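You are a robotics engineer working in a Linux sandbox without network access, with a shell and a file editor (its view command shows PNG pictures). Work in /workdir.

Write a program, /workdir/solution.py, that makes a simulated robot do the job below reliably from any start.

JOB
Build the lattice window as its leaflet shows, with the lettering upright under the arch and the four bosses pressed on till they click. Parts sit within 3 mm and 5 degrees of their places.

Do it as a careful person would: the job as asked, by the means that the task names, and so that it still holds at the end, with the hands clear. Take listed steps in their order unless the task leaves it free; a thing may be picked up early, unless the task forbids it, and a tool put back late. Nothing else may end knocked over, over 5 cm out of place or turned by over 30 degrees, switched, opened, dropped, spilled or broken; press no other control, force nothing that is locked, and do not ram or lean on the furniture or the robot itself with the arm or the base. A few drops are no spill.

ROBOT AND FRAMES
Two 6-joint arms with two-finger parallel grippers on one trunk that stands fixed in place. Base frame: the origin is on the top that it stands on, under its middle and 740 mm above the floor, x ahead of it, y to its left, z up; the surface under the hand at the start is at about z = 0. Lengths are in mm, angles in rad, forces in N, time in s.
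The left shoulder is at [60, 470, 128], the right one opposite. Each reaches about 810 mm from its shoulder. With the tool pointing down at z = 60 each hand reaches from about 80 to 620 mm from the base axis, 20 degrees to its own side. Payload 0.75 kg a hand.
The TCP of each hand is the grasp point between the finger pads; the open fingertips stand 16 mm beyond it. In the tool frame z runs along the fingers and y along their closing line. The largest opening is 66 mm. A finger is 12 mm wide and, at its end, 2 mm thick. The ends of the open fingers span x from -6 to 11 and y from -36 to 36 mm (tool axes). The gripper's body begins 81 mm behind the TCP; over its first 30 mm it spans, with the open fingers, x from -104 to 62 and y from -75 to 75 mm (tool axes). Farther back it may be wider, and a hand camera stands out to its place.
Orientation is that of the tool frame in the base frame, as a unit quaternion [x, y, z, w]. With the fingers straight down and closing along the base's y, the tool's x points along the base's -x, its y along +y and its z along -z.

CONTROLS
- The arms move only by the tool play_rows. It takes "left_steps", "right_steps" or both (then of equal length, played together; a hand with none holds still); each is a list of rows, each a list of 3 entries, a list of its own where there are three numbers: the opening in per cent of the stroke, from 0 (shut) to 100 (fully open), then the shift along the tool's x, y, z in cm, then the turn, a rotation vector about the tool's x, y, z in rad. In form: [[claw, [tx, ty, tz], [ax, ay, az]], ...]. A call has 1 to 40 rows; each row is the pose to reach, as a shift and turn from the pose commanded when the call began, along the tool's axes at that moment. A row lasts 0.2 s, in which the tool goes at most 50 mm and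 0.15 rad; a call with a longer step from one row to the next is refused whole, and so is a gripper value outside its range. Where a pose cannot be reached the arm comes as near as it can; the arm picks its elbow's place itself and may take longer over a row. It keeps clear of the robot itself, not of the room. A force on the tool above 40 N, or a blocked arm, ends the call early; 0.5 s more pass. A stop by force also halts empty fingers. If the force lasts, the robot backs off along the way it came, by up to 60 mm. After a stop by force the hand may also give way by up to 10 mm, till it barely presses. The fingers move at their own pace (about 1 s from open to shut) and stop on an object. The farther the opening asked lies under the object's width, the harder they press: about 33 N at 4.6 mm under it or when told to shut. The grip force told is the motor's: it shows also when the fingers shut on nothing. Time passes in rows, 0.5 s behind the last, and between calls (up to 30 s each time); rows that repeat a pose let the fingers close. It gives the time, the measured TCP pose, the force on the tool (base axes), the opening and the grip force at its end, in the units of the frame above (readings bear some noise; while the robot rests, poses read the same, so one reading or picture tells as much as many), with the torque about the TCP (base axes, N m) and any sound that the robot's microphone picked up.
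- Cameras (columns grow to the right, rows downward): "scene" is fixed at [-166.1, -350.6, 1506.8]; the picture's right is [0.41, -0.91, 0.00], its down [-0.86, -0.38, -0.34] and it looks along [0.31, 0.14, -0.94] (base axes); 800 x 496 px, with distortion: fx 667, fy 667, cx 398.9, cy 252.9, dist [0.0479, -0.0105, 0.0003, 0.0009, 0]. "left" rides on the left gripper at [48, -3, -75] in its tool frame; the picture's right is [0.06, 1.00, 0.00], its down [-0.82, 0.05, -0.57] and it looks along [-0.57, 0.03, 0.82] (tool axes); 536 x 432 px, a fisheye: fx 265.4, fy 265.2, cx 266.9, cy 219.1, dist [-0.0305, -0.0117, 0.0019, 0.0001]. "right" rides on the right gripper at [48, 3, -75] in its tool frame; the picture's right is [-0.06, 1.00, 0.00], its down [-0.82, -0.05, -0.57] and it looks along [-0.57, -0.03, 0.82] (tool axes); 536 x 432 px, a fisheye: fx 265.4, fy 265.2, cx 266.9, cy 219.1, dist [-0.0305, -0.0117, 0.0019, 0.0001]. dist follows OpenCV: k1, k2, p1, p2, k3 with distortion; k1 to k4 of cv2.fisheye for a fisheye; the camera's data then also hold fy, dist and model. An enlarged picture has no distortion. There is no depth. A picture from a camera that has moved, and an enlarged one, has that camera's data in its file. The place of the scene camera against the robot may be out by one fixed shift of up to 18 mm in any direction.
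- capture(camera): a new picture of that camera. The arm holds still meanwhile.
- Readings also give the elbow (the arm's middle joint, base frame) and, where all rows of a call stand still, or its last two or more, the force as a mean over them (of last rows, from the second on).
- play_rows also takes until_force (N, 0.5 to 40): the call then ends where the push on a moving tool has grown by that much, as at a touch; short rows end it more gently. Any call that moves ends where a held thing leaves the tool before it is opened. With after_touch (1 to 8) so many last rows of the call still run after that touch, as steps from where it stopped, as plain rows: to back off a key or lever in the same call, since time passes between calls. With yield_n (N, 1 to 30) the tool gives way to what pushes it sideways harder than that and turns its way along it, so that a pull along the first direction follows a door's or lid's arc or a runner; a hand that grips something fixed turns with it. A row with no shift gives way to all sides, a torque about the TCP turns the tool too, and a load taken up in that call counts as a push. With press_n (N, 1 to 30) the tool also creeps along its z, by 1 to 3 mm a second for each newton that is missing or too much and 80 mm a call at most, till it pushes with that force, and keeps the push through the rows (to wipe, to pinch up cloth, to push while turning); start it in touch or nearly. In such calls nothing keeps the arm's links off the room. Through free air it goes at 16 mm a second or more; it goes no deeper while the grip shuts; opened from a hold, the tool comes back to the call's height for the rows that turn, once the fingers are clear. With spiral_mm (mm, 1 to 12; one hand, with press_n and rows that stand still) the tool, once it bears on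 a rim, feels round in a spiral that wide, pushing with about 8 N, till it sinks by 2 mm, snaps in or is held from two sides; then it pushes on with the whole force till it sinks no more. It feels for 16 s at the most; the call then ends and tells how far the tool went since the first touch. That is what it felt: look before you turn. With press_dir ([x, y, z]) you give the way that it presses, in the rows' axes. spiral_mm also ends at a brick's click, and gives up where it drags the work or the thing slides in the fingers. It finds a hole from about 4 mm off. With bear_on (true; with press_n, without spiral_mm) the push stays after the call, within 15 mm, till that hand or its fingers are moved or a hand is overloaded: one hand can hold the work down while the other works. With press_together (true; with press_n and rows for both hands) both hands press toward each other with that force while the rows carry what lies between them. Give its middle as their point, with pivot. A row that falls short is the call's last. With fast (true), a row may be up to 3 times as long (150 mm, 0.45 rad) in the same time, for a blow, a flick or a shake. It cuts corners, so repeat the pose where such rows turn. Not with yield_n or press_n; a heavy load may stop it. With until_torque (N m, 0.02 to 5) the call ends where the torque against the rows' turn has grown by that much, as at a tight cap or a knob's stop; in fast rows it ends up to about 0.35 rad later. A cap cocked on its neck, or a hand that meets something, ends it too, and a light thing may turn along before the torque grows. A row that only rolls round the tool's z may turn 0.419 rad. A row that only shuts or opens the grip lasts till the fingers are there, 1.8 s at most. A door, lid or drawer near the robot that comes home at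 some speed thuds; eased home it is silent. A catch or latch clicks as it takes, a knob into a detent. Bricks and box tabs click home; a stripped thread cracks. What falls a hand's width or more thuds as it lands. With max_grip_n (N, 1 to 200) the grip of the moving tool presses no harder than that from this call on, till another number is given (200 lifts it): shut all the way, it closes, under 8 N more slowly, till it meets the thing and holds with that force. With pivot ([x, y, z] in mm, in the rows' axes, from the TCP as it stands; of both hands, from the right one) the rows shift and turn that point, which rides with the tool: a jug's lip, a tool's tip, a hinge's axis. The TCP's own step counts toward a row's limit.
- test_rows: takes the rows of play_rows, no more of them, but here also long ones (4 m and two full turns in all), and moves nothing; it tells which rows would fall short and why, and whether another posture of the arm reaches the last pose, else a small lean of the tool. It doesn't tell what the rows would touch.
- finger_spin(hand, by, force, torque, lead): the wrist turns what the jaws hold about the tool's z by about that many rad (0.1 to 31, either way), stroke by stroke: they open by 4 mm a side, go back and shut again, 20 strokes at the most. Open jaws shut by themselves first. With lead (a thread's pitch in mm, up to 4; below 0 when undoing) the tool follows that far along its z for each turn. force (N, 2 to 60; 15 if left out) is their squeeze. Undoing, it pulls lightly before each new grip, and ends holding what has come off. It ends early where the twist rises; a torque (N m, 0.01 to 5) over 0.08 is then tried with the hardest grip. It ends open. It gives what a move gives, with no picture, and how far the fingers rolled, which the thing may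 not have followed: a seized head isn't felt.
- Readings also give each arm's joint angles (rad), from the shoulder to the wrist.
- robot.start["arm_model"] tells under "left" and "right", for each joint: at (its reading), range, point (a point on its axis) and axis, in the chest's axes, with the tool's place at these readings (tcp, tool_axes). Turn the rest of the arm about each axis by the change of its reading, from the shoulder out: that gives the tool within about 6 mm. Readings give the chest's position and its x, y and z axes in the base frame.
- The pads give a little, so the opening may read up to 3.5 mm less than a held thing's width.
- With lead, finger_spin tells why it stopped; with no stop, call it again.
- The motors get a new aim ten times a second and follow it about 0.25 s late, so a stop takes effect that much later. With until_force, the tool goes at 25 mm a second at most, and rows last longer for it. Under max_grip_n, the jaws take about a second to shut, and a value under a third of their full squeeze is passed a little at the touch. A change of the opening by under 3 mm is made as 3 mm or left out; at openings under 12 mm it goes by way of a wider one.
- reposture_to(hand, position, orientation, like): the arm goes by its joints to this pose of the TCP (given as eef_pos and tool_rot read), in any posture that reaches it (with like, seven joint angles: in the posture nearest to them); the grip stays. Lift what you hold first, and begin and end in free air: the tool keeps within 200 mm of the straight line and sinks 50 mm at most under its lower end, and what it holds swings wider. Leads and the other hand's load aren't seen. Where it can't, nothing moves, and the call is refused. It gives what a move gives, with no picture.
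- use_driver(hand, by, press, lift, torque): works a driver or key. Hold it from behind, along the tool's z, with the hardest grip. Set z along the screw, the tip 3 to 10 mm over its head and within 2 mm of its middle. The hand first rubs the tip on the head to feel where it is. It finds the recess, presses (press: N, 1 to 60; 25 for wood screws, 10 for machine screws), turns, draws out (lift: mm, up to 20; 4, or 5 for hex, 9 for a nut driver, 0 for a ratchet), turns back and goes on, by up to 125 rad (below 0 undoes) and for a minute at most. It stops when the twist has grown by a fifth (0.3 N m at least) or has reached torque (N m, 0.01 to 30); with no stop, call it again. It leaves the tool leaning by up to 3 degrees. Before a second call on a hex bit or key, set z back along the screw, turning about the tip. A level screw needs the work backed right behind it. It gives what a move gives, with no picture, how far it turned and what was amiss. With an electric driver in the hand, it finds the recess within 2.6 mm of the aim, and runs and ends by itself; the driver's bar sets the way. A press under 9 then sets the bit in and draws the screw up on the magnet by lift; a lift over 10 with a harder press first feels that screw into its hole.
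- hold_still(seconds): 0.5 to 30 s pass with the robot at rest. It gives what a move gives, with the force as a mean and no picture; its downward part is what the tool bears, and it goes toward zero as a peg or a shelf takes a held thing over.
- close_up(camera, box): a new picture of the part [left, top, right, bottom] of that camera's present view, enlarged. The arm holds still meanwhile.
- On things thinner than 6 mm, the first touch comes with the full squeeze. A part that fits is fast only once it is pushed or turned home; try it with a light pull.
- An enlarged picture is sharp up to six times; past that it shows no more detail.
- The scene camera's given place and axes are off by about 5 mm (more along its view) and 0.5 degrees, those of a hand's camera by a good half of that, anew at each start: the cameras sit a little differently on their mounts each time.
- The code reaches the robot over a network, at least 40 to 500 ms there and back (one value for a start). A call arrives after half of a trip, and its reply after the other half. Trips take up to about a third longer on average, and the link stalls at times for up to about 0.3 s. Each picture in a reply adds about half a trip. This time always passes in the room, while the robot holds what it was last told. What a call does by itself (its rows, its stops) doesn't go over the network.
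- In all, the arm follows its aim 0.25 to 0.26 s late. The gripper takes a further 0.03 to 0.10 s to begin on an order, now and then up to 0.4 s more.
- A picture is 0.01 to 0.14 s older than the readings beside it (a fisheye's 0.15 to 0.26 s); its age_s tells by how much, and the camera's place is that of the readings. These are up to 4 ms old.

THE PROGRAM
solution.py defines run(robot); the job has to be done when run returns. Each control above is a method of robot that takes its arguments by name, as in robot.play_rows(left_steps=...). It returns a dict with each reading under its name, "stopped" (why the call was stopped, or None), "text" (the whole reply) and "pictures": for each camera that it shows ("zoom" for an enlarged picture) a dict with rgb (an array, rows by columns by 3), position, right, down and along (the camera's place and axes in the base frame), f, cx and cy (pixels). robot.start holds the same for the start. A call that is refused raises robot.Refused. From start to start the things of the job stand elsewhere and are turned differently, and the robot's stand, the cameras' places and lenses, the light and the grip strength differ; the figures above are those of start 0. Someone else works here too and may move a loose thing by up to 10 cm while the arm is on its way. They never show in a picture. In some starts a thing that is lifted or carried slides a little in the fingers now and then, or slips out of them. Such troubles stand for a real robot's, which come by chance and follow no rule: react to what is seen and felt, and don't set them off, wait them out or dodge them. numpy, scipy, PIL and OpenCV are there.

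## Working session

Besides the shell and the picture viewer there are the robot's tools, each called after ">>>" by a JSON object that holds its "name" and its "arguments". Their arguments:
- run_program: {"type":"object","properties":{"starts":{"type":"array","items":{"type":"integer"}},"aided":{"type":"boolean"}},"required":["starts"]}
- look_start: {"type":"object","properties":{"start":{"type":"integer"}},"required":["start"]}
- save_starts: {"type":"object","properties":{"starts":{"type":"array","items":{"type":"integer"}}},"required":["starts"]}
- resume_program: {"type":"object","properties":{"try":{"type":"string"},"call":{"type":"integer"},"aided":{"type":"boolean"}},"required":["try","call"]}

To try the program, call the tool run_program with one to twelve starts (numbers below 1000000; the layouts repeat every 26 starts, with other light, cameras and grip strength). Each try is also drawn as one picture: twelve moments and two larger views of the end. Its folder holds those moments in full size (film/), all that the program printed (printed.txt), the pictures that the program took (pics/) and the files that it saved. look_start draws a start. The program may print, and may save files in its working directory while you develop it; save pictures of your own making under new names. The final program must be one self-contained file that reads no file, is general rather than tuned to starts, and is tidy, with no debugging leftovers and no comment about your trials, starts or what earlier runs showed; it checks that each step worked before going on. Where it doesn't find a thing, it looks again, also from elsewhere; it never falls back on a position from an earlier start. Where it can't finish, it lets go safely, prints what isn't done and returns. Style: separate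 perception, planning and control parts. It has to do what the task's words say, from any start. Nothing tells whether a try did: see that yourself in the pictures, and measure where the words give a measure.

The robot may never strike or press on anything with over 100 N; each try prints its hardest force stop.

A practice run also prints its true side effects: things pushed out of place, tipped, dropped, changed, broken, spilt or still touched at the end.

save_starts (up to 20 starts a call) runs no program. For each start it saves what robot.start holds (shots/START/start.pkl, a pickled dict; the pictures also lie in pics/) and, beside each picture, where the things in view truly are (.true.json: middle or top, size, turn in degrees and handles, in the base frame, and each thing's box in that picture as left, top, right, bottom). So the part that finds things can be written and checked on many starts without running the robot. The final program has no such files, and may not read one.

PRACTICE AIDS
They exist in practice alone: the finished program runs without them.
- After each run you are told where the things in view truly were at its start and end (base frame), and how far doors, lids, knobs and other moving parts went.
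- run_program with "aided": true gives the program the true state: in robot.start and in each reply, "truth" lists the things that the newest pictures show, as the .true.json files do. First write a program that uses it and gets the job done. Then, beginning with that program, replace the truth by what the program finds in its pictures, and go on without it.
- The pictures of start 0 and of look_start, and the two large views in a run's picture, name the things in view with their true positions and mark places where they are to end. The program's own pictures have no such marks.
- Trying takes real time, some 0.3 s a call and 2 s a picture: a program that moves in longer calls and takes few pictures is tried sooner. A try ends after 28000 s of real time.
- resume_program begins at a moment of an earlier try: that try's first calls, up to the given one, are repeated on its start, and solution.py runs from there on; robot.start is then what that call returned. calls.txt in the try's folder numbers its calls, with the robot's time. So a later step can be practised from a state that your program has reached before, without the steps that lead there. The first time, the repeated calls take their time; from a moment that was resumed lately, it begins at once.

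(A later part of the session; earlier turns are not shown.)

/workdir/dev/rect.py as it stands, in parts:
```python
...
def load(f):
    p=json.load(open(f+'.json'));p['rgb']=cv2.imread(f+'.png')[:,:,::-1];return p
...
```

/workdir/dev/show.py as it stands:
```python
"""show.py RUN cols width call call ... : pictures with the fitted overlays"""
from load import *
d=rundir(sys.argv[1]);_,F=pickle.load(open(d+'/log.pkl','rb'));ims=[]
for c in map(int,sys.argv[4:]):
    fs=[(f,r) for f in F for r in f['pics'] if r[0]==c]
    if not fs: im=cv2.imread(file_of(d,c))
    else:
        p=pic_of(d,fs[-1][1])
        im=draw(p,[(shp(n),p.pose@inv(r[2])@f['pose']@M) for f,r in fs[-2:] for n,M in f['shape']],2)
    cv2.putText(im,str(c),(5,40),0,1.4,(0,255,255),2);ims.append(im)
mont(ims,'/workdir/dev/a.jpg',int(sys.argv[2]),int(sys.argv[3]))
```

>>> {"name": "run_program", "arguments": {"starts": [37,38,39,40,41,42,43,44]}}

```text
start 37: the program ran to its end; ended at 1613 s after 756 calls; force stops 0; side effects: none; picture: runs/025_start37/film.png
truly, at the start (base frame, mm): long lattice bar middle [256.0, 373.0, 8.0], turned -95.0 degrees; long lattice bar middle [87.0, 222.0, 8.0], turned 94.0 degrees; long lattice bar middle [336.0, 457.0, 8.0], turned 90.0 degrees; flowered lattice bar middle [489.0, 96.0, 8.0], turned 96.0 degrees; flowered lattice bar middle [211.0, -146.0, 8.0], turned -179.0 degrees; flowered lattice bar middle [398.0, -176.0, 8.0], turned -135.0 degrees; flowered lattice bar middle [392.0, -457.0, 8.0], turned -144.0 degrees; window jamb middle [322.0, -280.0, 8.0], turned 1.0 degrees; window jamb middle [199.0, -340.0, 8.0], turned -8.0 degrees; window sill middle [413.0, 399.0, 8.0], turned -102.0 degrees; arched lintel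 middle [520.0, 406.0, 8.0], turned -88.0 degrees; corner boss middle [426.0, -80.0, 8.0], turned -125.0 degrees; corner boss middle [147.0, -27.0, 8.0], turned -144.0 degrees; corner boss middle [92.0, -25.0, 8.0], turned 83.0 degrees; corner boss middle [297.0, -67.0, 8.0], turned -112.0 degrees; window frame middle [320.0, 100.0, 24.0], turned -90.0 degrees
truly, at the end (base frame, mm): long lattice bar middle [319.0, 99.0, 14.0], turned -90.0 degrees; long lattice bar middle [357.0, 99.0, 14.0], turned 90.0 degrees; long lattice bar middle [281.0, 99.0, 14.0], turned 90.0 degrees; flowered lattice bar middle [319.0, 156.0, 14.0], turned -180.0 degrees; flowered lattice bar middle [320.0, 80.0, 14.0], turned 0.0 degrees; flowered lattice bar middle [318.0, 119.0, 14.0], turned 0.0 degrees; flowered lattice bar middle [319.0, 42.0, 14.0], turned 0.0 degrees; window jamb middle [320.0, -4.0, 30.0], turned 0.0 degrees; window jamb middle [319.0, 202.0, 30.0], turned 0.0 degrees; window sill middle [236.0, 98.0, 30.0], turned -90.0 degrees; arched lintel middle [416.0, 100.0, 30.0], turned -90.0 degrees; corner boss middle [235.0, -4.0, 47.0], turned -71.0 degrees; corner boss middle [235.0, 202.0, 47.0], turned -110.0 degrees; corner boss middle [403.0, -4.0, 47.0], turned 156.0 degrees; corner boss middle [403.0, 202.0, 47.0], turned -118.0 degrees; window frame middle [319.0, 99.0, 24.0], turned -90.0 degrees
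The window is built.

start 38: the program ran to its end; ended at 466 s after 250 calls; force stops 0; side effects: none; picture: runs/025_start38/film.png
truly, at the start (base frame, mm): long lattice bar middle [226.0, 206.0, 8.0], turned 96.0 degrees; long lattice bar middle [283.0, 171.0, 8.0], turned -90.0 degrees; long lattice bar middle [106.0, 64.0, 8.0], turned -103.0 degrees; flowered lattice bar middle [237.0, -273.0, 8.0], turned -162.0 degrees; flowered lattice bar middle [177.0, -49.0, 8.0], turned 92.0 degrees; flowered lattice bar middle [216.0, -380.0, 8.0], turned 171.0 degrees; flowered lattice bar middle [282.0, -430.0, 8.0], turned -4.0 degrees; window jamb middle [300.0, -476.0, 8.0], turned -3.0 degrees; window jamb middle [244.0, -617.0, 8.0], turned -25.0 degrees; window sill middle [355.0, 258.0, 8.0], turned 104.0 degrees; arched lintel middle [443.0, 233.0, 8.0], turned -89.0 degrees; corner boss middle [440.0, -331.0, 8.0], turned -99.0 degrees; corner boss middle [457.0, -138.0, 8.0], turned 63.0 degrees; corner boss middle [469.0, -78.0, 8.0], turned -1.0 degrees; corner boss middle [499.0, -436.0, 8.0], turned 78.0 degrees; window frame middle [320.0, -100.0, 24.0], turned -90.0 degrees
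truly, at the end (base frame, mm): long lattice bar middle [320.0, -99.0, 14.0], turned 90.0 degrees; long lattice bar middle [283.0, -99.0, 14.0], turned -90.0 degrees; long lattice bar middle [358.0, -100.0, 14.0], turned -90.0 degrees; flowered lattice bar middle [237.0, -273.0, 8.0], turned -162.0 degrees; flowered lattice bar middle [177.0, -49.0, 8.0], turned 92.0 degrees; flowered lattice bar middle [216.0, -380.0, 8.0], turned 171.0 degrees; flowered lattice bar middle [282.0, -430.0, 8.0], turned -4.0 degrees; window jamb middle [300.0, -476.0, 8.0], turned -3.0 degrees; window jamb middle [244.0, -617.0, 8.0], turned -25.0 degrees; window sill middle [355.0, 258.0, 8.0], turned 104.0 degrees; arched lintel middle [443.0, 233.0, 8.0], turned -89.0 degrees; corner boss middle [440.0, -331.0, 8.0], turned -99.0 degrees; corner boss middle [457.0, -138.0, 8.0], turned 63.0 degrees; corner boss middle [469.0, -78.0, 8.0], turned -1.0 degrees; corner boss middle [499.0, -436.0, 8.0], turned 78.0 degrees; window frame middle [320.0, -100.0, 24.0], turned -90.0 degrees
Trying again, since the long bar does not go in.
The window is not finished: the left arm does not reach; not in place: 1 x long bar, 4 x flowered bar, 2 x jamb, 1 x sill, 1 x lintel, 4 x boss.

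start 39: the program ran to its end; ended at 1330 s after 756 calls; force stops 0; side effects: none; picture: runs/025_start39/film.png
truly, at the start (base frame, mm): long lattice bar middle [62.0, 208.0, 8.0], turned 147.0 degrees; long lattice bar middle [246.0, 264.0, 8.0], turned -64.0 degrees; long lattice bar middle [322.0, 290.0, 8.0], turned -90.0 degrees; flowered lattice bar middle [305.0, -165.0, 8.0], turned 10.0 degrees; flowered lattice bar middle [124.0, -91.0, 8.0], turned 25.0 degrees; flowered lattice bar middle [516.0, -475.0, 8.0], turned 167.0 degrees; flowered lattice bar middle [194.0, -227.0, 8.0], turned -174.0 degrees; window jamb middle [269.0, -369.0, 8.0], turned -176.0 degrees; window jamb middle [298.0, -436.0, 8.0], turned -4.0 degrees; window sill middle [363.0, 274.0, 8.0], turned -89.0 degrees; arched lintel middle [509.0, 331.0, 8.0], turned 68.0 degrees; corner boss middle [190.0, -16.0, 8.0], turned 171.0 degrees; corner boss middle [533.0, -390.0, 8.0], turned -156.0 degrees; corner boss middle [398.0, -252.0, 8.0], turned -1.0 degrees; corner boss middle [446.0, -166.0, 8.0], turned 52.0 degrees; window frame middle [320.0, 0.0, 24.0], turned -90.0 degrees
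truly, at the end (base frame, mm): long lattice bar middle [320.0, 1.0, 14.0], turned 90.0 degrees; long lattice bar middle [358.0, 1.0, 14.0], turned -90.0 degrees; long lattice bar middle [282.0, 1.0, 14.0], turned -90.0 degrees; flowered lattice bar middle [320.0, -18.0, 14.0], turned 0.0 degrees; flowered lattice bar middle [321.0, 58.0, 14.0], turned 0.0 degrees; flowered lattice bar middle [320.0, 20.0, 14.0], turned 180.0 degrees; flowered lattice bar middle [319.0, -56.0, 14.0], turned -180.0 degrees; window jamb middle [320.0, 105.0, 30.0], turned 0.0 degrees; window jamb middle [320.0, -102.0, 30.0], turned 0.0 degrees; window sill middle [237.0, 1.0, 30.0], turned -90.0 degrees; arched lintel middle [416.0, 2.0, 30.0], turned -90.0 degrees; corner boss middle [404.0, 104.0, 47.0], turned 158.0 degrees; corner boss middle [404.0, -102.0, 47.0], turned -106.0 degrees; corner boss middle [236.0, -102.0, 47.0], turned 8.0 degrees; corner boss middle [236.0, 104.0, 47.0], turned -160.0 degrees
Trying again, since the boss does not go in.
The window is built.

start 40: the program ran to its end; ended at 1364 s after 753 calls; force stops 0; side effects: none; picture: runs/025_start40/film.png
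truly, at the start (base frame, mm): long lattice bar middle [68.0, 298.0, 8.0], turned 53.0 degrees; long lattice bar middle [257.0, 332.0, 8.0], turned -75.0 degrees; long lattice bar middle [142.0, 13.0, 8.0], turned -72.0 degrees; flowered lattice bar middle [255.0, -182.0, 8.0], turned -170.0 degrees; flowered lattice bar middle [278.0, -253.0, 8.0], turned -4.0 degrees; flowered lattice bar middle [532.0, -292.0, 8.0], turned 13.0 degrees; flowered lattice bar middle [570.0, -403.0, 8.0], turned -152.0 degrees; window jamb middle [201.0, -335.0, 8.0], turned 19.0 degrees; window jamb middle [299.0, -414.0, 8.0], turned 2.0 degrees; window sill middle [341.0, 371.0, 8.0], turned 95.0 degrees; arched lintel middle [446.0, 379.0, 8.0], turned -98.0 degrees; corner boss middle [479.0, 12.0, 8.0], turned 57.0 degrees; corner boss middle [465.0, -143.0, 8.0], turned 49.0 degrees; corner boss middle [97.0, -174.0, 8.0], turned 156.0 degrees; corner boss middle [439.0, -221.0, 8.0], turned -89.0 degrees; window frame middle [320.0, 0.0, 24.0], turned -90.0 degrees
truly, at the end (base frame, mm): long lattice bar middle [358.0, -1.0, 14.0], turned -90.0 degrees; long lattice bar middle [320.0, -1.0, 14.0], turned -90.0 degrees; long lattice bar middle [282.0, -1.0, 14.0], turned -90.0 degrees; flowered lattice bar middle [321.0, -58.0, 14.0], turned -180.0 degrees; flowered lattice bar middle [321.0, -20.0, 14.0], turned 0.0 degrees; flowered lattice bar middle [320.0, 56.0, 14.0], turned 0.0 degrees; flowered lattice bar middle [320.0, 18.0, 14.0], turned 180.0 degrees; window jamb middle [320.0, 102.0, 30.0], turned 180.0 degrees; window jamb middle [320.0, -104.0, 30.0], turned 0.0 degrees; window sill middle [235.0, 0.0, 30.0], turned -90.0 degrees; arched lintel middle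 [415.0, -2.0, 30.0], turned -90.0 degrees; corner boss middle [404.0, 102.0, 47.0], turned 68.0 degrees; corner boss middle [236.0, 102.0, 47.0], turned 90.0 degrees; corner boss middle [404.0, -104.0, 47.0], turned 112.0 degrees; corner boss middle [236.0, -104.0, 47.0], turned -74.0 degrees
Trying again, since the jamb is not where it was.
The window is built.

start 41: the program ran to its end; ended at 1839 s after 857 calls; force stops 3, the hardest at 49 N; side effects: none; picture: runs/025_start41/film.png
truly, at the start (base frame, mm): long lattice bar middle [219.0, 385.0, 8.0], turned -77.0 degrees; long lattice bar middle [276.0, 409.0, 8.0], turned -89.0 degrees; long lattice bar middle [101.0, 269.0, 8.0], turned 84.0 degrees; flowered lattice bar middle [152.0, 42.0, 8.0], turned 79.0 degrees; flowered lattice bar middle [302.0, -107.0, 8.0], turned 144.0 degrees; flowered lattice bar middle [479.0, -326.0, 8.0], turned -16.0 degrees; flowered lattice bar middle [367.0, -215.0, 8.0], turned 2.0 degrees; window jamb middle [103.0, -251.0, 8.0], turned -131.0 degrees; window jamb middle [371.0, -451.0, 8.0], turned -141.0 degrees; window sill middle [371.0, 379.0, 8.0], turned -90.0 degrees; arched lintel middle [508.0, 400.0, 8.0], turned -84.0 degrees; corner boss middle [448.0, 167.0, 8.0], turned 168.0 degrees; corner boss middle [453.0, 80.0, 8.0], turned 124.0 degrees; corner boss middle [602.0, -221.0, 8.0], turned -172.0 degrees; corner boss middle [427.0, -110.0, 8.0], turned -160.0 degrees; window frame middle [320.0, 100.0, 24.0], turned -90.0 degrees
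truly, at the end (base frame, mm): long lattice bar middle [359.0, 101.0, 14.0], turned -90.0 degrees; long lattice bar middle [321.0, 101.0, 14.0], turned -90.0 degrees; long lattice bar middle [283.0, 101.0, 14.0], turned 90.0 degrees; flowered lattice bar middle [321.0, 119.0, 14.0], turned -180.0 degrees; flowered lattice bar middle [321.0, 157.0, 14.0], turned 0.0 degrees; flowered lattice bar middle [321.0, 82.0, 14.0], turned -180.0 degrees; flowered lattice bar middle [321.0, 44.0, 14.0], turned -180.0 degrees; window jamb middle [320.0, 203.0, 30.0], turned 0.0 degrees; window jamb middle [321.0, -2.0, 30.0], turned -180.0 degrees; window sill middle [237.0, 100.0, 30.0], turned -89.0 degrees; arched lintel middle [417.0, 100.0, 30.0], turned -90.0 degrees; corner boss middle [404.0, 204.0, 47.0], turned -67.0 degrees; corner boss middle [236.0, 204.0, 47.0], turned 157.0 degrees; corner boss middle [405.0, -2.0, 48.0], turned 160.0 degrees; corner boss middle [237.0, -2.0, 47.0], turned -133.0 degrees; window frame middle [321.0, 101.0, 24.0], turned -90.0 degrees
Trying again, since the flowered bar is not where it was.
The window is not finished: a boss has not clicked.

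start 42: the program ran to its end; ended at 1332 s after 723 calls; force stops 0; side effects: none; picture: runs/025_start42/film.png
truly, at the start (base frame, mm): long lattice bar middle [116.0, 239.0, 8.0], turned 33.0 degrees; long lattice bar middle [245.0, 262.0, 8.0], turned -81.0 degrees; long lattice bar middle [309.0, 242.0, 8.0], turned -95.0 degrees; flowered lattice bar middle [305.0, -190.0, 8.0], turned 0.0 degrees; flowered lattice bar middle [477.0, -60.0, 8.0], turned 89.0 degrees; flowered lattice bar middle [309.0, -159.0, 8.0], turned 3.0 degrees; flowered lattice bar middle [260.0, -316.0, 8.0], turned 4.0 degrees; window jamb middle [316.0, -371.0, 8.0], turned -3.0 degrees; window jamb middle [385.0, -464.0, 8.0], turned -178.0 degrees; window sill middle [381.0, 312.0, 8.0], turned -97.0 degrees; arched lintel middle [492.0, 364.0, 8.0], turned -83.0 degrees; corner boss middle [367.0, -230.0, 8.0], turned -23.0 degrees; corner boss middle [258.0, -276.0, 8.0], turned 97.0 degrees; corner boss middle [98.0, -38.0, 8.0], turned 17.0 degrees; corner boss middle [511.0, -287.0, 8.0], turned 4.0 degrees; window frame middle [320.0, 0.0, 24.0], turned -90.0 degrees
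truly, at the end (base frame, mm): long lattice bar middle [321.0, 1.0, 14.0], turned 90.0 degrees; long lattice bar middle [359.0, 1.0, 14.0], turned -90.0 degrees; long lattice bar middle [283.0, 1.0, 14.0], turned -90.0 degrees; flowered lattice bar middle [321.0, -57.0, 14.0], turned 0.0 degrees; flowered lattice bar middle [322.0, 58.0, 14.0], turned 0.0 degrees; flowered lattice bar middle [321.0, 20.0, 14.0], turned 0.0 degrees; flowered lattice bar middle [321.0, -18.0, 14.0], turned 0.0 degrees; window jamb middle [321.0, 104.0, 30.0], turned 180.0 degrees; window jamb middle [321.0, -102.0, 30.0], turned 180.0 degrees; window sill middle [237.0, 2.0, 30.0], turned -90.0 degrees; arched lintel middle [417.0, 0.0, 30.0], turned -90.0 degrees; corner boss middle [236.0, -102.0, 47.0], turned 1.0 degrees; corner boss middle [404.0, -103.0, 47.0], turned 86.0 degrees; corner boss middle [405.0, 103.0, 47.0], turned 23.0 degrees; corner boss middle [237.0, 104.0, 47.0], turned 65.0 degrees
Trying again, since the flowered bar is not where it was.
Trying again, since the boss does not go in.
The window is built.

start 43: the program ran to its end; ended at 1348 s after 716 calls; force stops 0; side effects: none; picture: runs/025_start43/film.png
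truly, at the start (base frame, mm): long lattice bar middle [103.0, 133.0, 8.0], turned -123.0 degrees; long lattice bar middle [251.0, 251.0, 8.0], turned -98.0 degrees; long lattice bar middle [297.0, 313.0, 8.0], turned -92.0 degrees; flowered lattice bar middle [480.0, 12.0, 8.0], turned 95.0 degrees; flowered lattice bar middle [228.0, -213.0, 8.0], turned 15.0 degrees; flowered lattice bar middle [250.0, -273.0, 8.0], turned 4.0 degrees; flowered lattice bar middle [282.0, -347.0, 8.0], turned 166.0 degrees; window jamb middle [283.0, -550.0, 8.0], turned 141.0 degrees; window jamb middle [313.0, -434.0, 8.0], turned -8.0 degrees; window sill middle [375.0, 397.0, 8.0], turned 84.0 degrees; arched lintel middle [484.0, 267.0, 8.0], turned -92.0 degrees; corner boss middle [279.0, -151.0, 8.0], turned -86.0 degrees; corner boss middle [436.0, -233.0, 8.0], turned 25.0 degrees; corner boss middle [532.0, -402.0, 8.0], turned -94.0 degrees; corner boss middle [385.0, -169.0, 8.0], turned 58.0 degrees; window frame middle [320.0, 0.0, 24.0], turned -90.0 degrees
truly, at the end (base frame, mm): long lattice bar middle [321.0, 1.0, 14.0], turned -90.0 degrees; long lattice bar middle [283.0, 1.0, 14.0], turned -90.0 degrees; long lattice bar middle [359.0, 1.0, 14.0], turned -90.0 degrees; flowered lattice bar middle [321.0, 58.0, 14.0], turned 0.0 degrees; flowered lattice bar middle [322.0, 19.0, 14.0], turned 0.0 degrees; flowered lattice bar middle [322.0, -56.0, 14.0], turned 0.0 degrees; flowered lattice bar middle [321.0, -18.0, 14.0], turned 180.0 degrees; window jamb middle [322.0, 104.0, 30.0], turned 0.0 degrees; window jamb middle [322.0, -102.0, 30.0], turned 0.0 degrees; window sill middle [237.0, 1.0, 30.0], turned -90.0 degrees; arched lintel middle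 [417.0, 1.0, 30.0], turned -90.0 degrees; corner boss middle [405.0, 104.0, 47.0], turned -21.0 degrees; corner boss middle [237.0, 104.0, 47.0], turned 45.0 degrees; corner boss middle [237.0, -102.0, 47.0], turned -29.0 degrees; corner boss middle [405.0, -102.0, 47.0], turned 68.0 degrees
The window is built.

start 44: the program ran to its end; ended at 1327 s after 767 calls; force stops 0; side effects: none; picture: runs/025_start44/film.png
truly, at the start (base frame, mm): long lattice bar middle [115.0, 264.0, 8.0], turned 92.0 degrees; long lattice bar middle [468.0, 433.0, 8.0], turned 87.0 degrees; long lattice bar middle [292.0, 295.0, 8.0], turned -27.0 degrees; flowered lattice bar middle [280.0, -86.0, 8.0], turned -4.0 degrees; flowered lattice bar middle [300.0, -134.0, 8.0], turned -10.0 degrees; flowered lattice bar middle [281.0, -189.0, 8.0], turned -1.0 degrees; flowered lattice bar middle [299.0, -226.0, 8.0], turned 4.0 degrees; window jamb middle [143.0, -293.0, 8.0], turned -164.0 degrees; window jamb middle [447.0, -452.0, 8.0], turned 13.0 degrees; window sill middle [494.0, 104.0, 8.0], turned -95.0 degrees; arched lintel middle [311.0, 524.0, 8.0], turned -57.0 degrees; corner boss middle [446.0, -134.0, 8.0], turned -38.0 degrees; corner boss middle [554.0, -114.0, 8.0], turned 23.0 degrees; corner boss middle [438.0, -257.0, 8.0], turned 23.0 degrees; corner boss middle [372.0, -309.0, 8.0], turned -75.0 degrees; window frame middle [320.0, 100.0, 24.0], turned -90.0 degrees
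truly, at the end (base frame, mm): long lattice bar middle [359.0, 100.0, 14.0], turned 90.0 degrees; long lattice bar middle [321.0, 100.0, 14.0], turned 90.0 degrees; long lattice bar middle [283.0, 100.0, 14.0], turned -90.0 degrees; flowered lattice bar middle [321.0, 157.0, 14.0], turned 0.0 degrees; flowered lattice bar middle [320.0, 81.0, 14.0], turned -180.0 degrees; flowered lattice bar middle [321.0, 119.0, 14.0], turned -180.0 degrees; flowered lattice bar middle [321.0, 42.0, 14.0], turned -180.0 degrees; window jamb middle [320.0, 203.0, 30.0], turned 1.0 degrees; window jamb middle [321.0, -3.0, 30.0], turned 0.0 degrees; window sill middle [237.0, 99.0, 30.0], turned -90.0 degrees; arched lintel middle [416.0, 101.0, 30.0], turned -90.0 degrees; corner boss middle [405.0, -3.0, 47.0], turned -22.0 degrees; corner boss middle [404.0, 203.0, 47.0], turned 113.0 degrees; corner boss middle [236.0, 203.0, 47.0], turned 44.0 degrees; corner boss middle [237.0, -3.0, 47.0], turned -23.0 degrees; window frame middle [321.0, 100.0, 24.0], turned -90.0 degrees
The window is built.
```

```bash
cd /workdir; awk '$1>=135' runs/025_start38/notes.txt | grep -v "appr\|blob" | cut -c1-150 | tail -62
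```

```text
136   hover [-0.4 -0.1 20.6 -2.7 4.8 0.9]
137   peck [-0.6 -0.8 14.4 -2.6 7.6 0.3]
142   frame 0.66 377.08 [-0.1 0.1 0.2 3.2 0.7 1.6]
143   held 0.70 0.70 173.15 [-0.4 -0. -0.3 -1.1 1.8 -0.1]
148   hover [ 0.6 0.2 19.2 -4.9 -2.3 5.4]
149   peck [ 1. 0.1 10.5 5.2 0.3 -5.3]
150   down [-0.4 -0.3 0.3 2.9 6. -3.1]
155   frame 0.70 712.10 [-0.2 -0.1 0.2 -1. 0.4 -0.7]
155  SEATED 0.85 180.30 [ 1.2 -0.3 0.3 0.3 -3.5 3. ]
156 CHECKPOINT t 311.00 cpu 78.79
156 MOVE long bar left 2.63 seat 1 from [222.3 211.6] to [317.4 -92.6] grip 38.00 0.15
158   part 0.70 242.00 [ 0.8 0. -0. -0.1 -0.3 -1.2]
160   part 0.68 227.75 [-0. -0.4 0.3 -1.3 2.4 -0.2]
161   at grip [-0.3 0.1 -0.2 5.9 -6.3 -2.7]
162   width 11.20
164   held 0.67 0.67 193.75 [ 0. -0.2 0. -7. -1.2 -8.5]
167   held 0.71 0.70 191.90 [ 0.4 0. 0.2 -0.9 -4.3 3.4]
169   frame 0.67 443.97 [-0.3 0.2 0.2 -2.1 1. -0.3]
170   held 0.76 0.76 187.80 [ 0.9 -0.1 0.9 1.3 -5.7 0.7]
173   hover [ 0.4 -0.2 17.1 -0.8 -2.9 -1.5]
174   peck [ 0.1 -0.6 15. -3.4 -0.1 1.2]
178   frame 0.67 436.52 [-0.3 0.1 0.1 -2.2 0.4 -0.6]
179   held 0.75 0.74 193.75 [ 0.2 0. 0.2 -1.1 -1.3 -0.5]
182   hover [ 0.2 0.1 18.3 0.6 1. -2. ]
183   peck [-0.5 -0.4 13.8 -2.1 6.7 -1. ]
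187   frame 0.67 434.12 [-0.4 -0. 0.2 -2.8 1.8 0.2]
188   held 0.74 0.74 193.75 [-0. -0. 0.2 -1.9 5.3 0.4]
189   hover [ 0.1 0.4 20.9 -6.1 3.5 1. ]
190   peck [-0.5 -0.5 14.6 -3.2 6.3 0.3]
194   frame 0.65 435.86 [-0.1 0.1 0.1 -1.3 0.2 -0.8]
195   held 0.74 0.74 193.75 [-0. 0. 0.1 -1.4 2.1 -0.4]
198   hover [-0.6 -0.3 19.7 2. 1.2 -1.5]
199   peck [-0.2 -0.5 10.7 2. 1.2 -2.4]
200   down [-0.8 -1. 5.5 -0.7 6.9 -2.9]
204   frame 0.66 432.51 [ 0.4 0.1 -0. -2.5 -0.1 -2. ]
205   held 0.74 0.74 197.75 [-0.4 -0.1 2.5 -1.5 60.8 1.3]
213   hover [-0.2 -0.1 19.5 -1.9 -1.6 5.6]
214   peck [-0.8 -0.6 12.5 2. 5.4 -2.5]
215   down [-1.2 -0.6 6.2 -0.8 8.2 -3.2]
219   frame 0.68 434.71 [ 0.6 0.4 0.2 -0.5 0.7 -2.7]
220   held 0.78 0.78 177.60 [-1.3 -0. 1.8 -1. 65.9 -0.1]
224   hover [ 0.2 -0.8 17.5 0.6 -1. 2.6]
225   peck [ 0.5 -0.8 13.7 0.5 -1. 1.8]
230   frame 0.64 457.17 [ 0.3 0.3 -0.1 -2.3 0.9 -2.4]
231   held 0.80 0.80 177.45 [-0.3 0.1 -0.2 0.9 4.4 -1.6]
233   hover [ 0. 0.1 19.2 -3.1 0.9 -0.5]
234   peck [-0.7 -1.1 16.4 -3.2 6.5 -1. ]
236 MISHAP the long bar does not go in
244 CHECKPOINT t 458.10 cpu 89.32
```

```bash
cd /workdir/dev; python3 - <<'E'
import pickle,numpy as np,os
np.set_printoptions(precision=1,suppress=True,linewidth=200)
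L,_=pickle.load(open('/workdir/runs/025_start38/log.pkl','rb'))
for l in L:
    if l['call'] in (173,174,182,183,189,190,198,199,200,213,214,215) or l['call']>=233: print(l['call'],l['side'][0],l['n'],l['width'],l['tool'][:3]@[3,0,16,1],l['force'],(l['q']-l['aim'])*1e3,(l['q']*57.3).round() if l['call']>235 or l['call']==173 else '')
E
awk '$1>=236' ../runs/025_start38/notes.txt; grep "MOVE\|SEATED" ../runs/025_start38/notes.txt; python3 show.py 025_start38 3 600 175 201 216
```

```text
173 l 8 11.2 [317.3 -55.2  27. ] [4.5, -8.9, 3.1] [-0.1  2.6  0.7 -2.  -1.1 -1.4] [ 62.  49.  48.   7.  76. -28.]
174 l 4 11.2 [317.6 -55.6  24.8] [2.7, -6.1, 2.8] [ 0.2 -2.3 -4.6 -3.5  5.1  2.4] 
182 l 8 11.2 [317.  -55.6  27.7] [2.8, -7.8, 2.9] [-0.7 -0.8  4.1  1.4 -3.7 -3.2] 
183 l 4 11.2 [317.4 -56.3  23. ] [4.3, -7.0, 4.6] [-0.9 -6.1  4.4  1.6 -5.1 -2.6] 
189 l 8 11.2 [316.4 -55.6  30.3] [1.1, -3.0, 3.7] [ 1.9 -6.5  6.7 -4.1 -6.5  2.9] 
190 l 7 11.2 [317.3 -56.1  23.9] [0.4, -3.1, 4.6] [-0.5 -5.4 -8.3 -0.1  6.5  0.4] 
198 l 8 11.2 [317.3 -56.5  29. ] [0.7, -3.8, 4.3] [-1.1  0.3 -2.6  2.6  2.2 -2.7] 
199 l 7 11.2 [317.5 -56.1  20. ] [1.9, -5.2, 5.3] [-1.7 -1.  -0.7  2.8  1.8 -4.3] 
200 l 7 11.2 [318.  -56.7  14.6] [2.4, -2.6, 16.4] [ -2.1 -11.   -8.3   2.9  13.1  -4.3] 
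213 l 9 11.2 [316.9 -56.3  28.6] [-4.9, 9.2, 1.5] [ 0.3 -0.2 -1.6 -3.   1.9  6.2] 
214 l 7 11.2 [317.8 -56.9  21.3] [-2.0, 3.8, 3.3] [-3.2 -0.8 -5.9  4.6  3.  -5.7] 
215 l 7 11.2 [317.8 -57.3  14.9] [6.0, -10.3, 17.3] [ -2.4  -8.2 -15.2   3.3  15.9  -5. ] 
233 l 13 11.2 [317.1 -54.6  29.2] [2.2, -3.9, 5.8] [ 0.9 -8.1 15.4 -2.4 -9.6  0. ] 
234 l 4 11.2 [318.3 -55.3  26.2] [8.8, -18.0, 2.0] [ -1.2   0.4 -20.5   0.1  12.8  -2. ] 
236 l 7 11.2 [318.4 -54.3  34.8] [-6.9, 11.8, 0.0] [ -2.1  30.4 -56.7  -0.   29.9  -5. ] [ 63.  64.  16.   3.  99. -26.]
238 l 1 11.4 [317.  -52.2  20.8] [9.6, -20.6, 1.2] [ -1.4   9.6  31.9  -1.2 -20.9  -3.4] [ 63.  63.  22.   3.  96. -26.]
239 l 2 21.4 [317.1 -52.3  28.2] [4.8, -10.7, 1.9] [-1.  12.3  1.6 -2.3  2.7  1. ] [ 63.  63.  20.   3.  98. -26.]
240 l 1 21.4 [317.3 -52.2  27.3] [6.0, -12.2, 1.7] [-2.2 17.7 -5.9  0.3  6.2  0.3] [ 63.  64.  19.   3.  98. -26.]
241 l 2 31.3 [317.3 -52.2  27.3] [-2.6, 5.5, -2.0] [-2.2 17.7 -5.9  0.3  6.2  0.3] [ 63.  64.  19.   3.  98. -26.]
242 l 1 31.3 [317.3 -52.2  27.3] [-3.3, 5.9, -2.2] [-2.2 17.8 -6.3  0.2  6.3  0.3] [ 63.  64.  19.   3.  98. -26.]
243 l 2 41.3 [317.3 -52.2  27.3] [-3.6, 5.9, -2.0] [-2.2 17.8 -6.3  0.2  6.3  0.3] [ 63.  64.  19.   3.  98. -26.]
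245 l 1 66.0 [317.3 -52.2  27.3] [-3.2, 4.8, -2.3] [-2.2 18.  -6.6  0.2  6.4  0.3] [ 63.  64.  19.   3.  98. -26.]
246 l 2 66.0 [317.3 -52.2  27.3] [-4.1, 4.7, -2.3] [-2.2 18.  -6.6  0.2  6.4  0.3] [ 63.  64.  19.   3.  98. -26.]
247 l 1 66.0 [317.3 -52.2  27.3] [-3.8, 5.5, -1.7] [-2.2 18.2 -6.9  0.1  6.5  0.3] [ 63.  64.  19.   3.  98. -26.]
248 l 2 66.0 [317.3 -52.2  27.3] [-4.2, 5.7, -1.6] [-2.2 18.2 -6.9  0.1  6.5  0.3] [ 63.  64.  19.   3.  98. -26.]
249 l 1 66.0 [317.5 -52.8  29.8] [-7.0, 10.8, -3.8] [-1.3 10.8 -0.8 -1.8  2.   0.8] [ 63.  63.  20.   3.  98. -26.]
250 l 2 66.0 [317.4 -52.9  29.9] [-6.1, 11.7, -3.2] [-1.2 13.  -5.6 -1.8  4.5  1. ] [ 63.  63.  20.   3.  98. -26.]
236 MISHAP the long bar does not go in
244 CHECKPOINT t 458.10 cpu 89.32
75 MOVE long bar right 0.13 seat 2 from [101.9 70.4] to [355.4 -92.5] grip 0.00 0.00
105  SEATED 0.89 197.50 [0.4 0.4 0.4 1.1 2.2 1. ]
106 MOVE long bar left 1.65 seat 0 from [279.3 177.4] to [279.4 -92.8] grip 0.00 0.28
155  SEATED 0.85 180.30 [ 1.2 -0.3 0.3 0.3 -3.5 3. ]
156 MOVE long bar left 2.63 seat 1 from [222.3 211.6] to [317.4 -92.6] grip 38.00 0.15
```

View /workdir/dev/a.jpg

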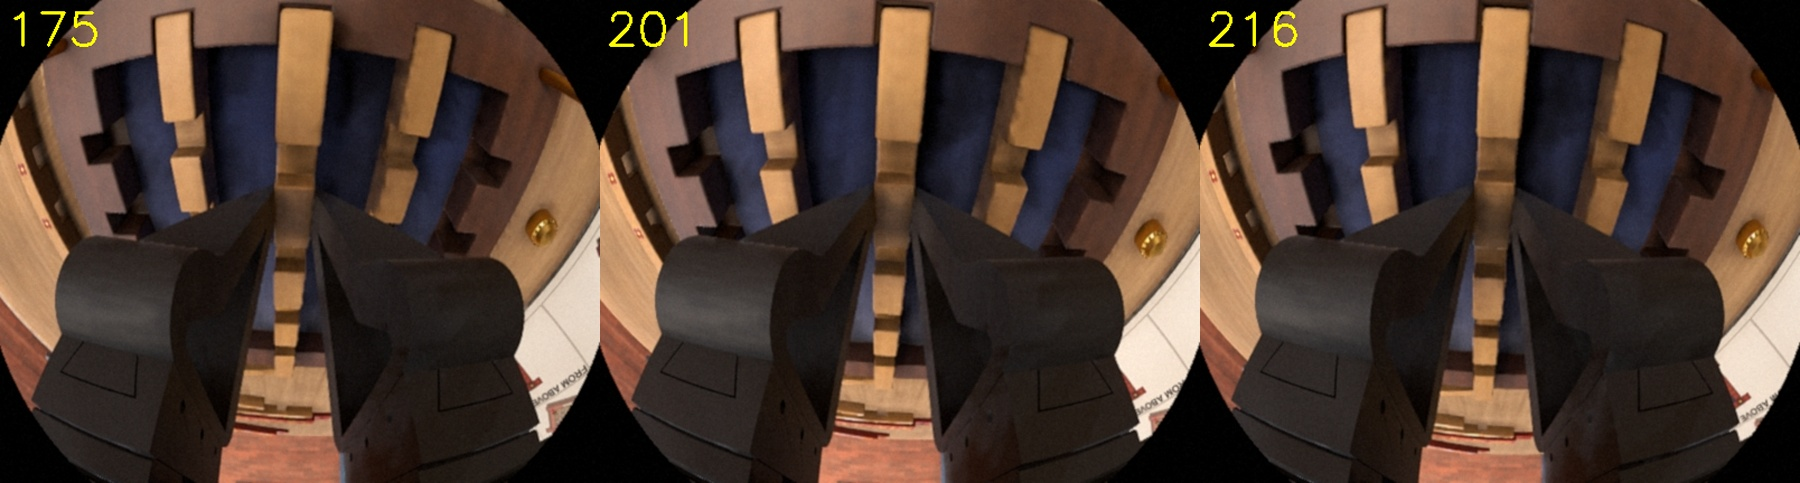

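```bash
cd /workdir && wc -l src/*.py && cat src/g_arm.py
```

```text
   108 src/a_base.py
   279 src/b_kit.py
   250 src/c_vision.py
   397 src/d_scene.py
   105 src/e_chain.py
   309 src/f_plan.py
   209 src/g_arm.py
   419 src/h_job.py
  2076 total
# ======================================================================================
# Control
# ======================================================================================

OPEN = 66.0


class Mishap(Exception):
    """A step did not go as planned."""


@dataclass
class Load:
    """A part between the fingers: its pose in the tool's axes, and the opening at which they hold it."""
    part: Part
    pose: np.ndarray
    width: float

    @property
    def points(self):
        return apply(self.pose, underside_points(self.part.shape))

    def tool_for(self, goal, above):
        """The tool's pose at which the part hangs so far above goal."""
        return shifted(goal, above * UP) @ inv(self.pose)


class Arm:
    """Moves a tool to true poses, making up for the sag and the friction of the joints."""

    # By how much the command has to lead each joint while its angle falls, and while it rises.
    LEAD = np.array([[-4, -28, -9, -4, -4, -5], [4, 5, 8, 4, 4, 5]]) / 1000
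    # How far each joint has to run for its friction to be the same each time.
    RUN_UP = np.array([9, 18, 18, 14, 16, 18]) / 1000

    def __init__(self, robot, side):
        self.robot, self.side, self.chain = robot, side, Chain(robot.start, side)
        self.lead, self.opening, self.load, self.heard = self.LEAD.copy(), OPEN, None, ""
        self.read(robot.start)
        self.restart()

    def read(self, reply):
        self.joints = self.chain.inverse(read_pose(reply, self.side))
        self.width = reply[self.side + "_gripper_width"]

    def restart(self):
        """Takes the measured pose for the commanded one, as the robot does after a stop."""
        self.aim, self.sense, self.command = self.joints, np.zeros(6), self.chain.forward(self.joints)

    @property
    def tool(self):
        return self.chain.tool(self.joints)

    @property
    def target(self):
        return self.chain.tool(self.aim)

    def height_over(self, goal):
        """How far the held part is above goal."""
        return (self.tool @ self.load.pose - goal)[2, 3]

    def bearing(self):
        """How far something holds the tool above its target."""
        return max(0.0, (self.tool - self.target)[2, 3])

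    def clicked(self):
        return "snap" in self.heard or "click" in self.heard

    def look(self, box=None):
        if box is None:
            picture = Picture(self.robot.capture(camera=self.side)["pictures"][self.side])
        else:
            picture = Picture(self.robot.close_up(camera=self.side, box=box)["pictures"]["zoom"])
        picture.joints, picture.pose = self.joints, self.chain.camera(self.joints)
        picture.mask_fingers(self.tool, self.width)
        return picture

    def rows(self, commands):
        twists = [twist_of(inv(self.command) @ T) for T in commands]
        claw = float(np.clip(100 * self.opening / OPEN, 0, 100))
        return {self.side + "_steps": [[claw, (t[:3] / 10).tolist(), t[3:].tolist()] for t in twists]}

    def send(self, commands):
        try:
            reply = self.robot.play_rows(**self.rows(commands))
        except self.robot.Refused as refusal:
            raise Mishap(f"a move of the {self.side} arm was refused: {refusal}") from None
        self.read(reply)
        self.command = commands[-1]
        self.heard += str(reply.get("heard", ""))
        if reply["stopped"]:
            self.restart()
        if self.load and self.width < 0.4 * self.load.width:
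            load, self.load = self.load, None
            load.part.pose = self.tool @ load.pose
            note('SLIP', load.part.pose[:3, 3])  #D
            raise Mishap(f"the {load.part.kind} slipped out of the fingers")
        if reply["stopped"]:
            raise Mishap(f"the {self.side} arm was stopped: {reply['stopped']}")

    def play(self, commands):
        """Sends rows in calls that turn by less than half a turn. Close to the robot's body it tests them first."""
        while commands:
            turns = [norm(twist_of(inv(self.command) @ T)[3:]) for T in commands[:40]]
            count = next((k for k, turn in enumerate(turns) if turn > 2.9), len(turns))
            call, commands = commands[:count], commands[count:]
            places = np.array([T[:2, 3] for T in call])
            if min(norm(places).min(), norm(places - self.chain.shoulder[:2]).min()) < 200:
                if "fall short" in self.robot.test_rows(**self.rows(call))["text"]:
                    raise Mishap(f"the {self.side} arm would meet the robot's body")
            self.send(call)

    def joints_for(self, tool):
        joints = self.chain.joints_for(tool, -0.04)
        if joints is None:
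            raise Mishap(f"the {self.side} arm does not reach")
        return joints

    def present_lead(self):
        return self.lead.mean(0) + self.sense * (self.lead[1] - self.lead[0]) / 2

    def follow(self, tools, free=True):
        """Plays one row for each pose. In free air, what the joints miss at the end improves their lead."""
        path = [self.joints_for(tool) for tool in tools]
        commands, travel = [self.command], np.zeros(6)
        for joints in path:
            self.sense = np.clip(self.sense + (joints - self.aim) / 0.002, -1, 1)
            travel += abs(joints - self.aim)
            self.aim = joints
            last = commands[-1]
            step = twist_of(inv(last) @ self.chain.forward(joints + self.present_lead()))
            count = 1 + int(max(norm(step[:3]) / 48, norm(step[3:]) / 0.145))
            commands += [last @ motion(step * (k + 1) / count) for k in range(count)]
        try:
            self.play(commands[1:])
        except Mishap:
            self.aim = self.joints
            raise
        if free and abs(self.aim - self.joints).max() > 0.07:
            self.aim, self.command = self.joints, self.chain.forward(self.joints + self.present_lead())
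            raise Mishap(f"the {self.side} arm fell short")
        for k in np.flatnonzero(free & (abs(self.sense) > 0.8) & (travel > 0.008)):
            self.improve_lead(k, 0.65 * (self.aim - self.joints)[k])

    def improve_lead(self, joint, miss):
        way = int(self.sense[joint] > 0)
        self.lead[way, joint] += miss
        usual = self.LEAD[1, joint] - self.LEAD[0, joint]
        band = np.clip(self.lead[1, joint] - self.lead[0, joint], 0.3 * usual, 1.6 * usual)
        self.lead[1 - way, joint] = self.lead[way, joint] + (-band if way else band)

    def move(self, *goals, step=35.0, free=True):
        stations = [self.target, *goals]
        self.follow([T for a, b in zip(stations, stations[1:]) for T in sweep(self.chain, a, b, step)], free)

    def rise(self, by, step=10.0):
        self.move(shifted(self.target, by * UP), step=step)

    def lower(self, by, step):
        """Goes straight down, where the hand or its load may meet something."""
        self.move(shifted(self.target, -by * UP), step=step, free=False)

    def lower_to(self, z, step):
        """Gives how far the tool stayed above this height."""
        self.lower(self.tool[2, 3] - z, step)
        for _ in range(2):
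            if self.tool[2, 3] - z > 1.5:
                self.lower(min(self.tool[2, 3] - z, 3), step)
        return self.tool[2, 3] - z

    def approach(self, goal, points, tolerance):
        """Comes down on goal, each time the same way, till the points that ride with the tool stand over their places."""
        above, there, below = (self.joints_for(shifted(goal, z * UP)) for z in (12, 0, -8))
        way = np.where(below > there, 1, -1)
        way[1] = 1
        run_up = -way * np.maximum(abs(above - there), self.RUN_UP)
        tools = [self.chain.tool(there + share * run_up) for share in (1, 1, 0.65, 0.35, 0.12, 0, 0)]
        for attempt in range(8):
            self.follow(sweep(self.chain, self.target, tools[0], 20) + tools[1:])
            miss = apply(self.tool, points) - apply(goal, points)
            note('   appr', miss[:, :2].mean(0), norm(miss[:, :2]).max(), miss[:, 2].min(), miss[:, 2].max(), (self.joints - self.aim) * 1e3)  #D
            if norm(miss[:, :2]).max() < tolerance * (1 + attempt / 5) and abs(miss[:, 2].mean()) < 2:
                break

    def set_opening(self, opening):
        self.opening = opening
        self.send([self.command] * 2)

    def grasp(self, part, grip):
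        self.set_opening(0)
        note('  width', self.width)  #D
        if not -4.5 < self.width - grip.width < 3:
            raise Mishap(f"the fingers missed the {part.kind}")
        self.load = Load(part, inv(grip.tool), self.width)

    def back_off(self):
        """Lets go in the air and draws the fingers back along their length."""
        self.load = None
        self.set_opening(max(self.opening, self.width + 15))
        self.move(self.target @ pose(-70 * UP), step=10)

    def release(self):
        """Stops bearing down, opens the fingers a little and draws them up."""
        self.load = None
        self.lower(-self.bearing(), 10)
        self.set_opening(max(self.opening, self.width + 10))
        self.rise(25, 6)
```

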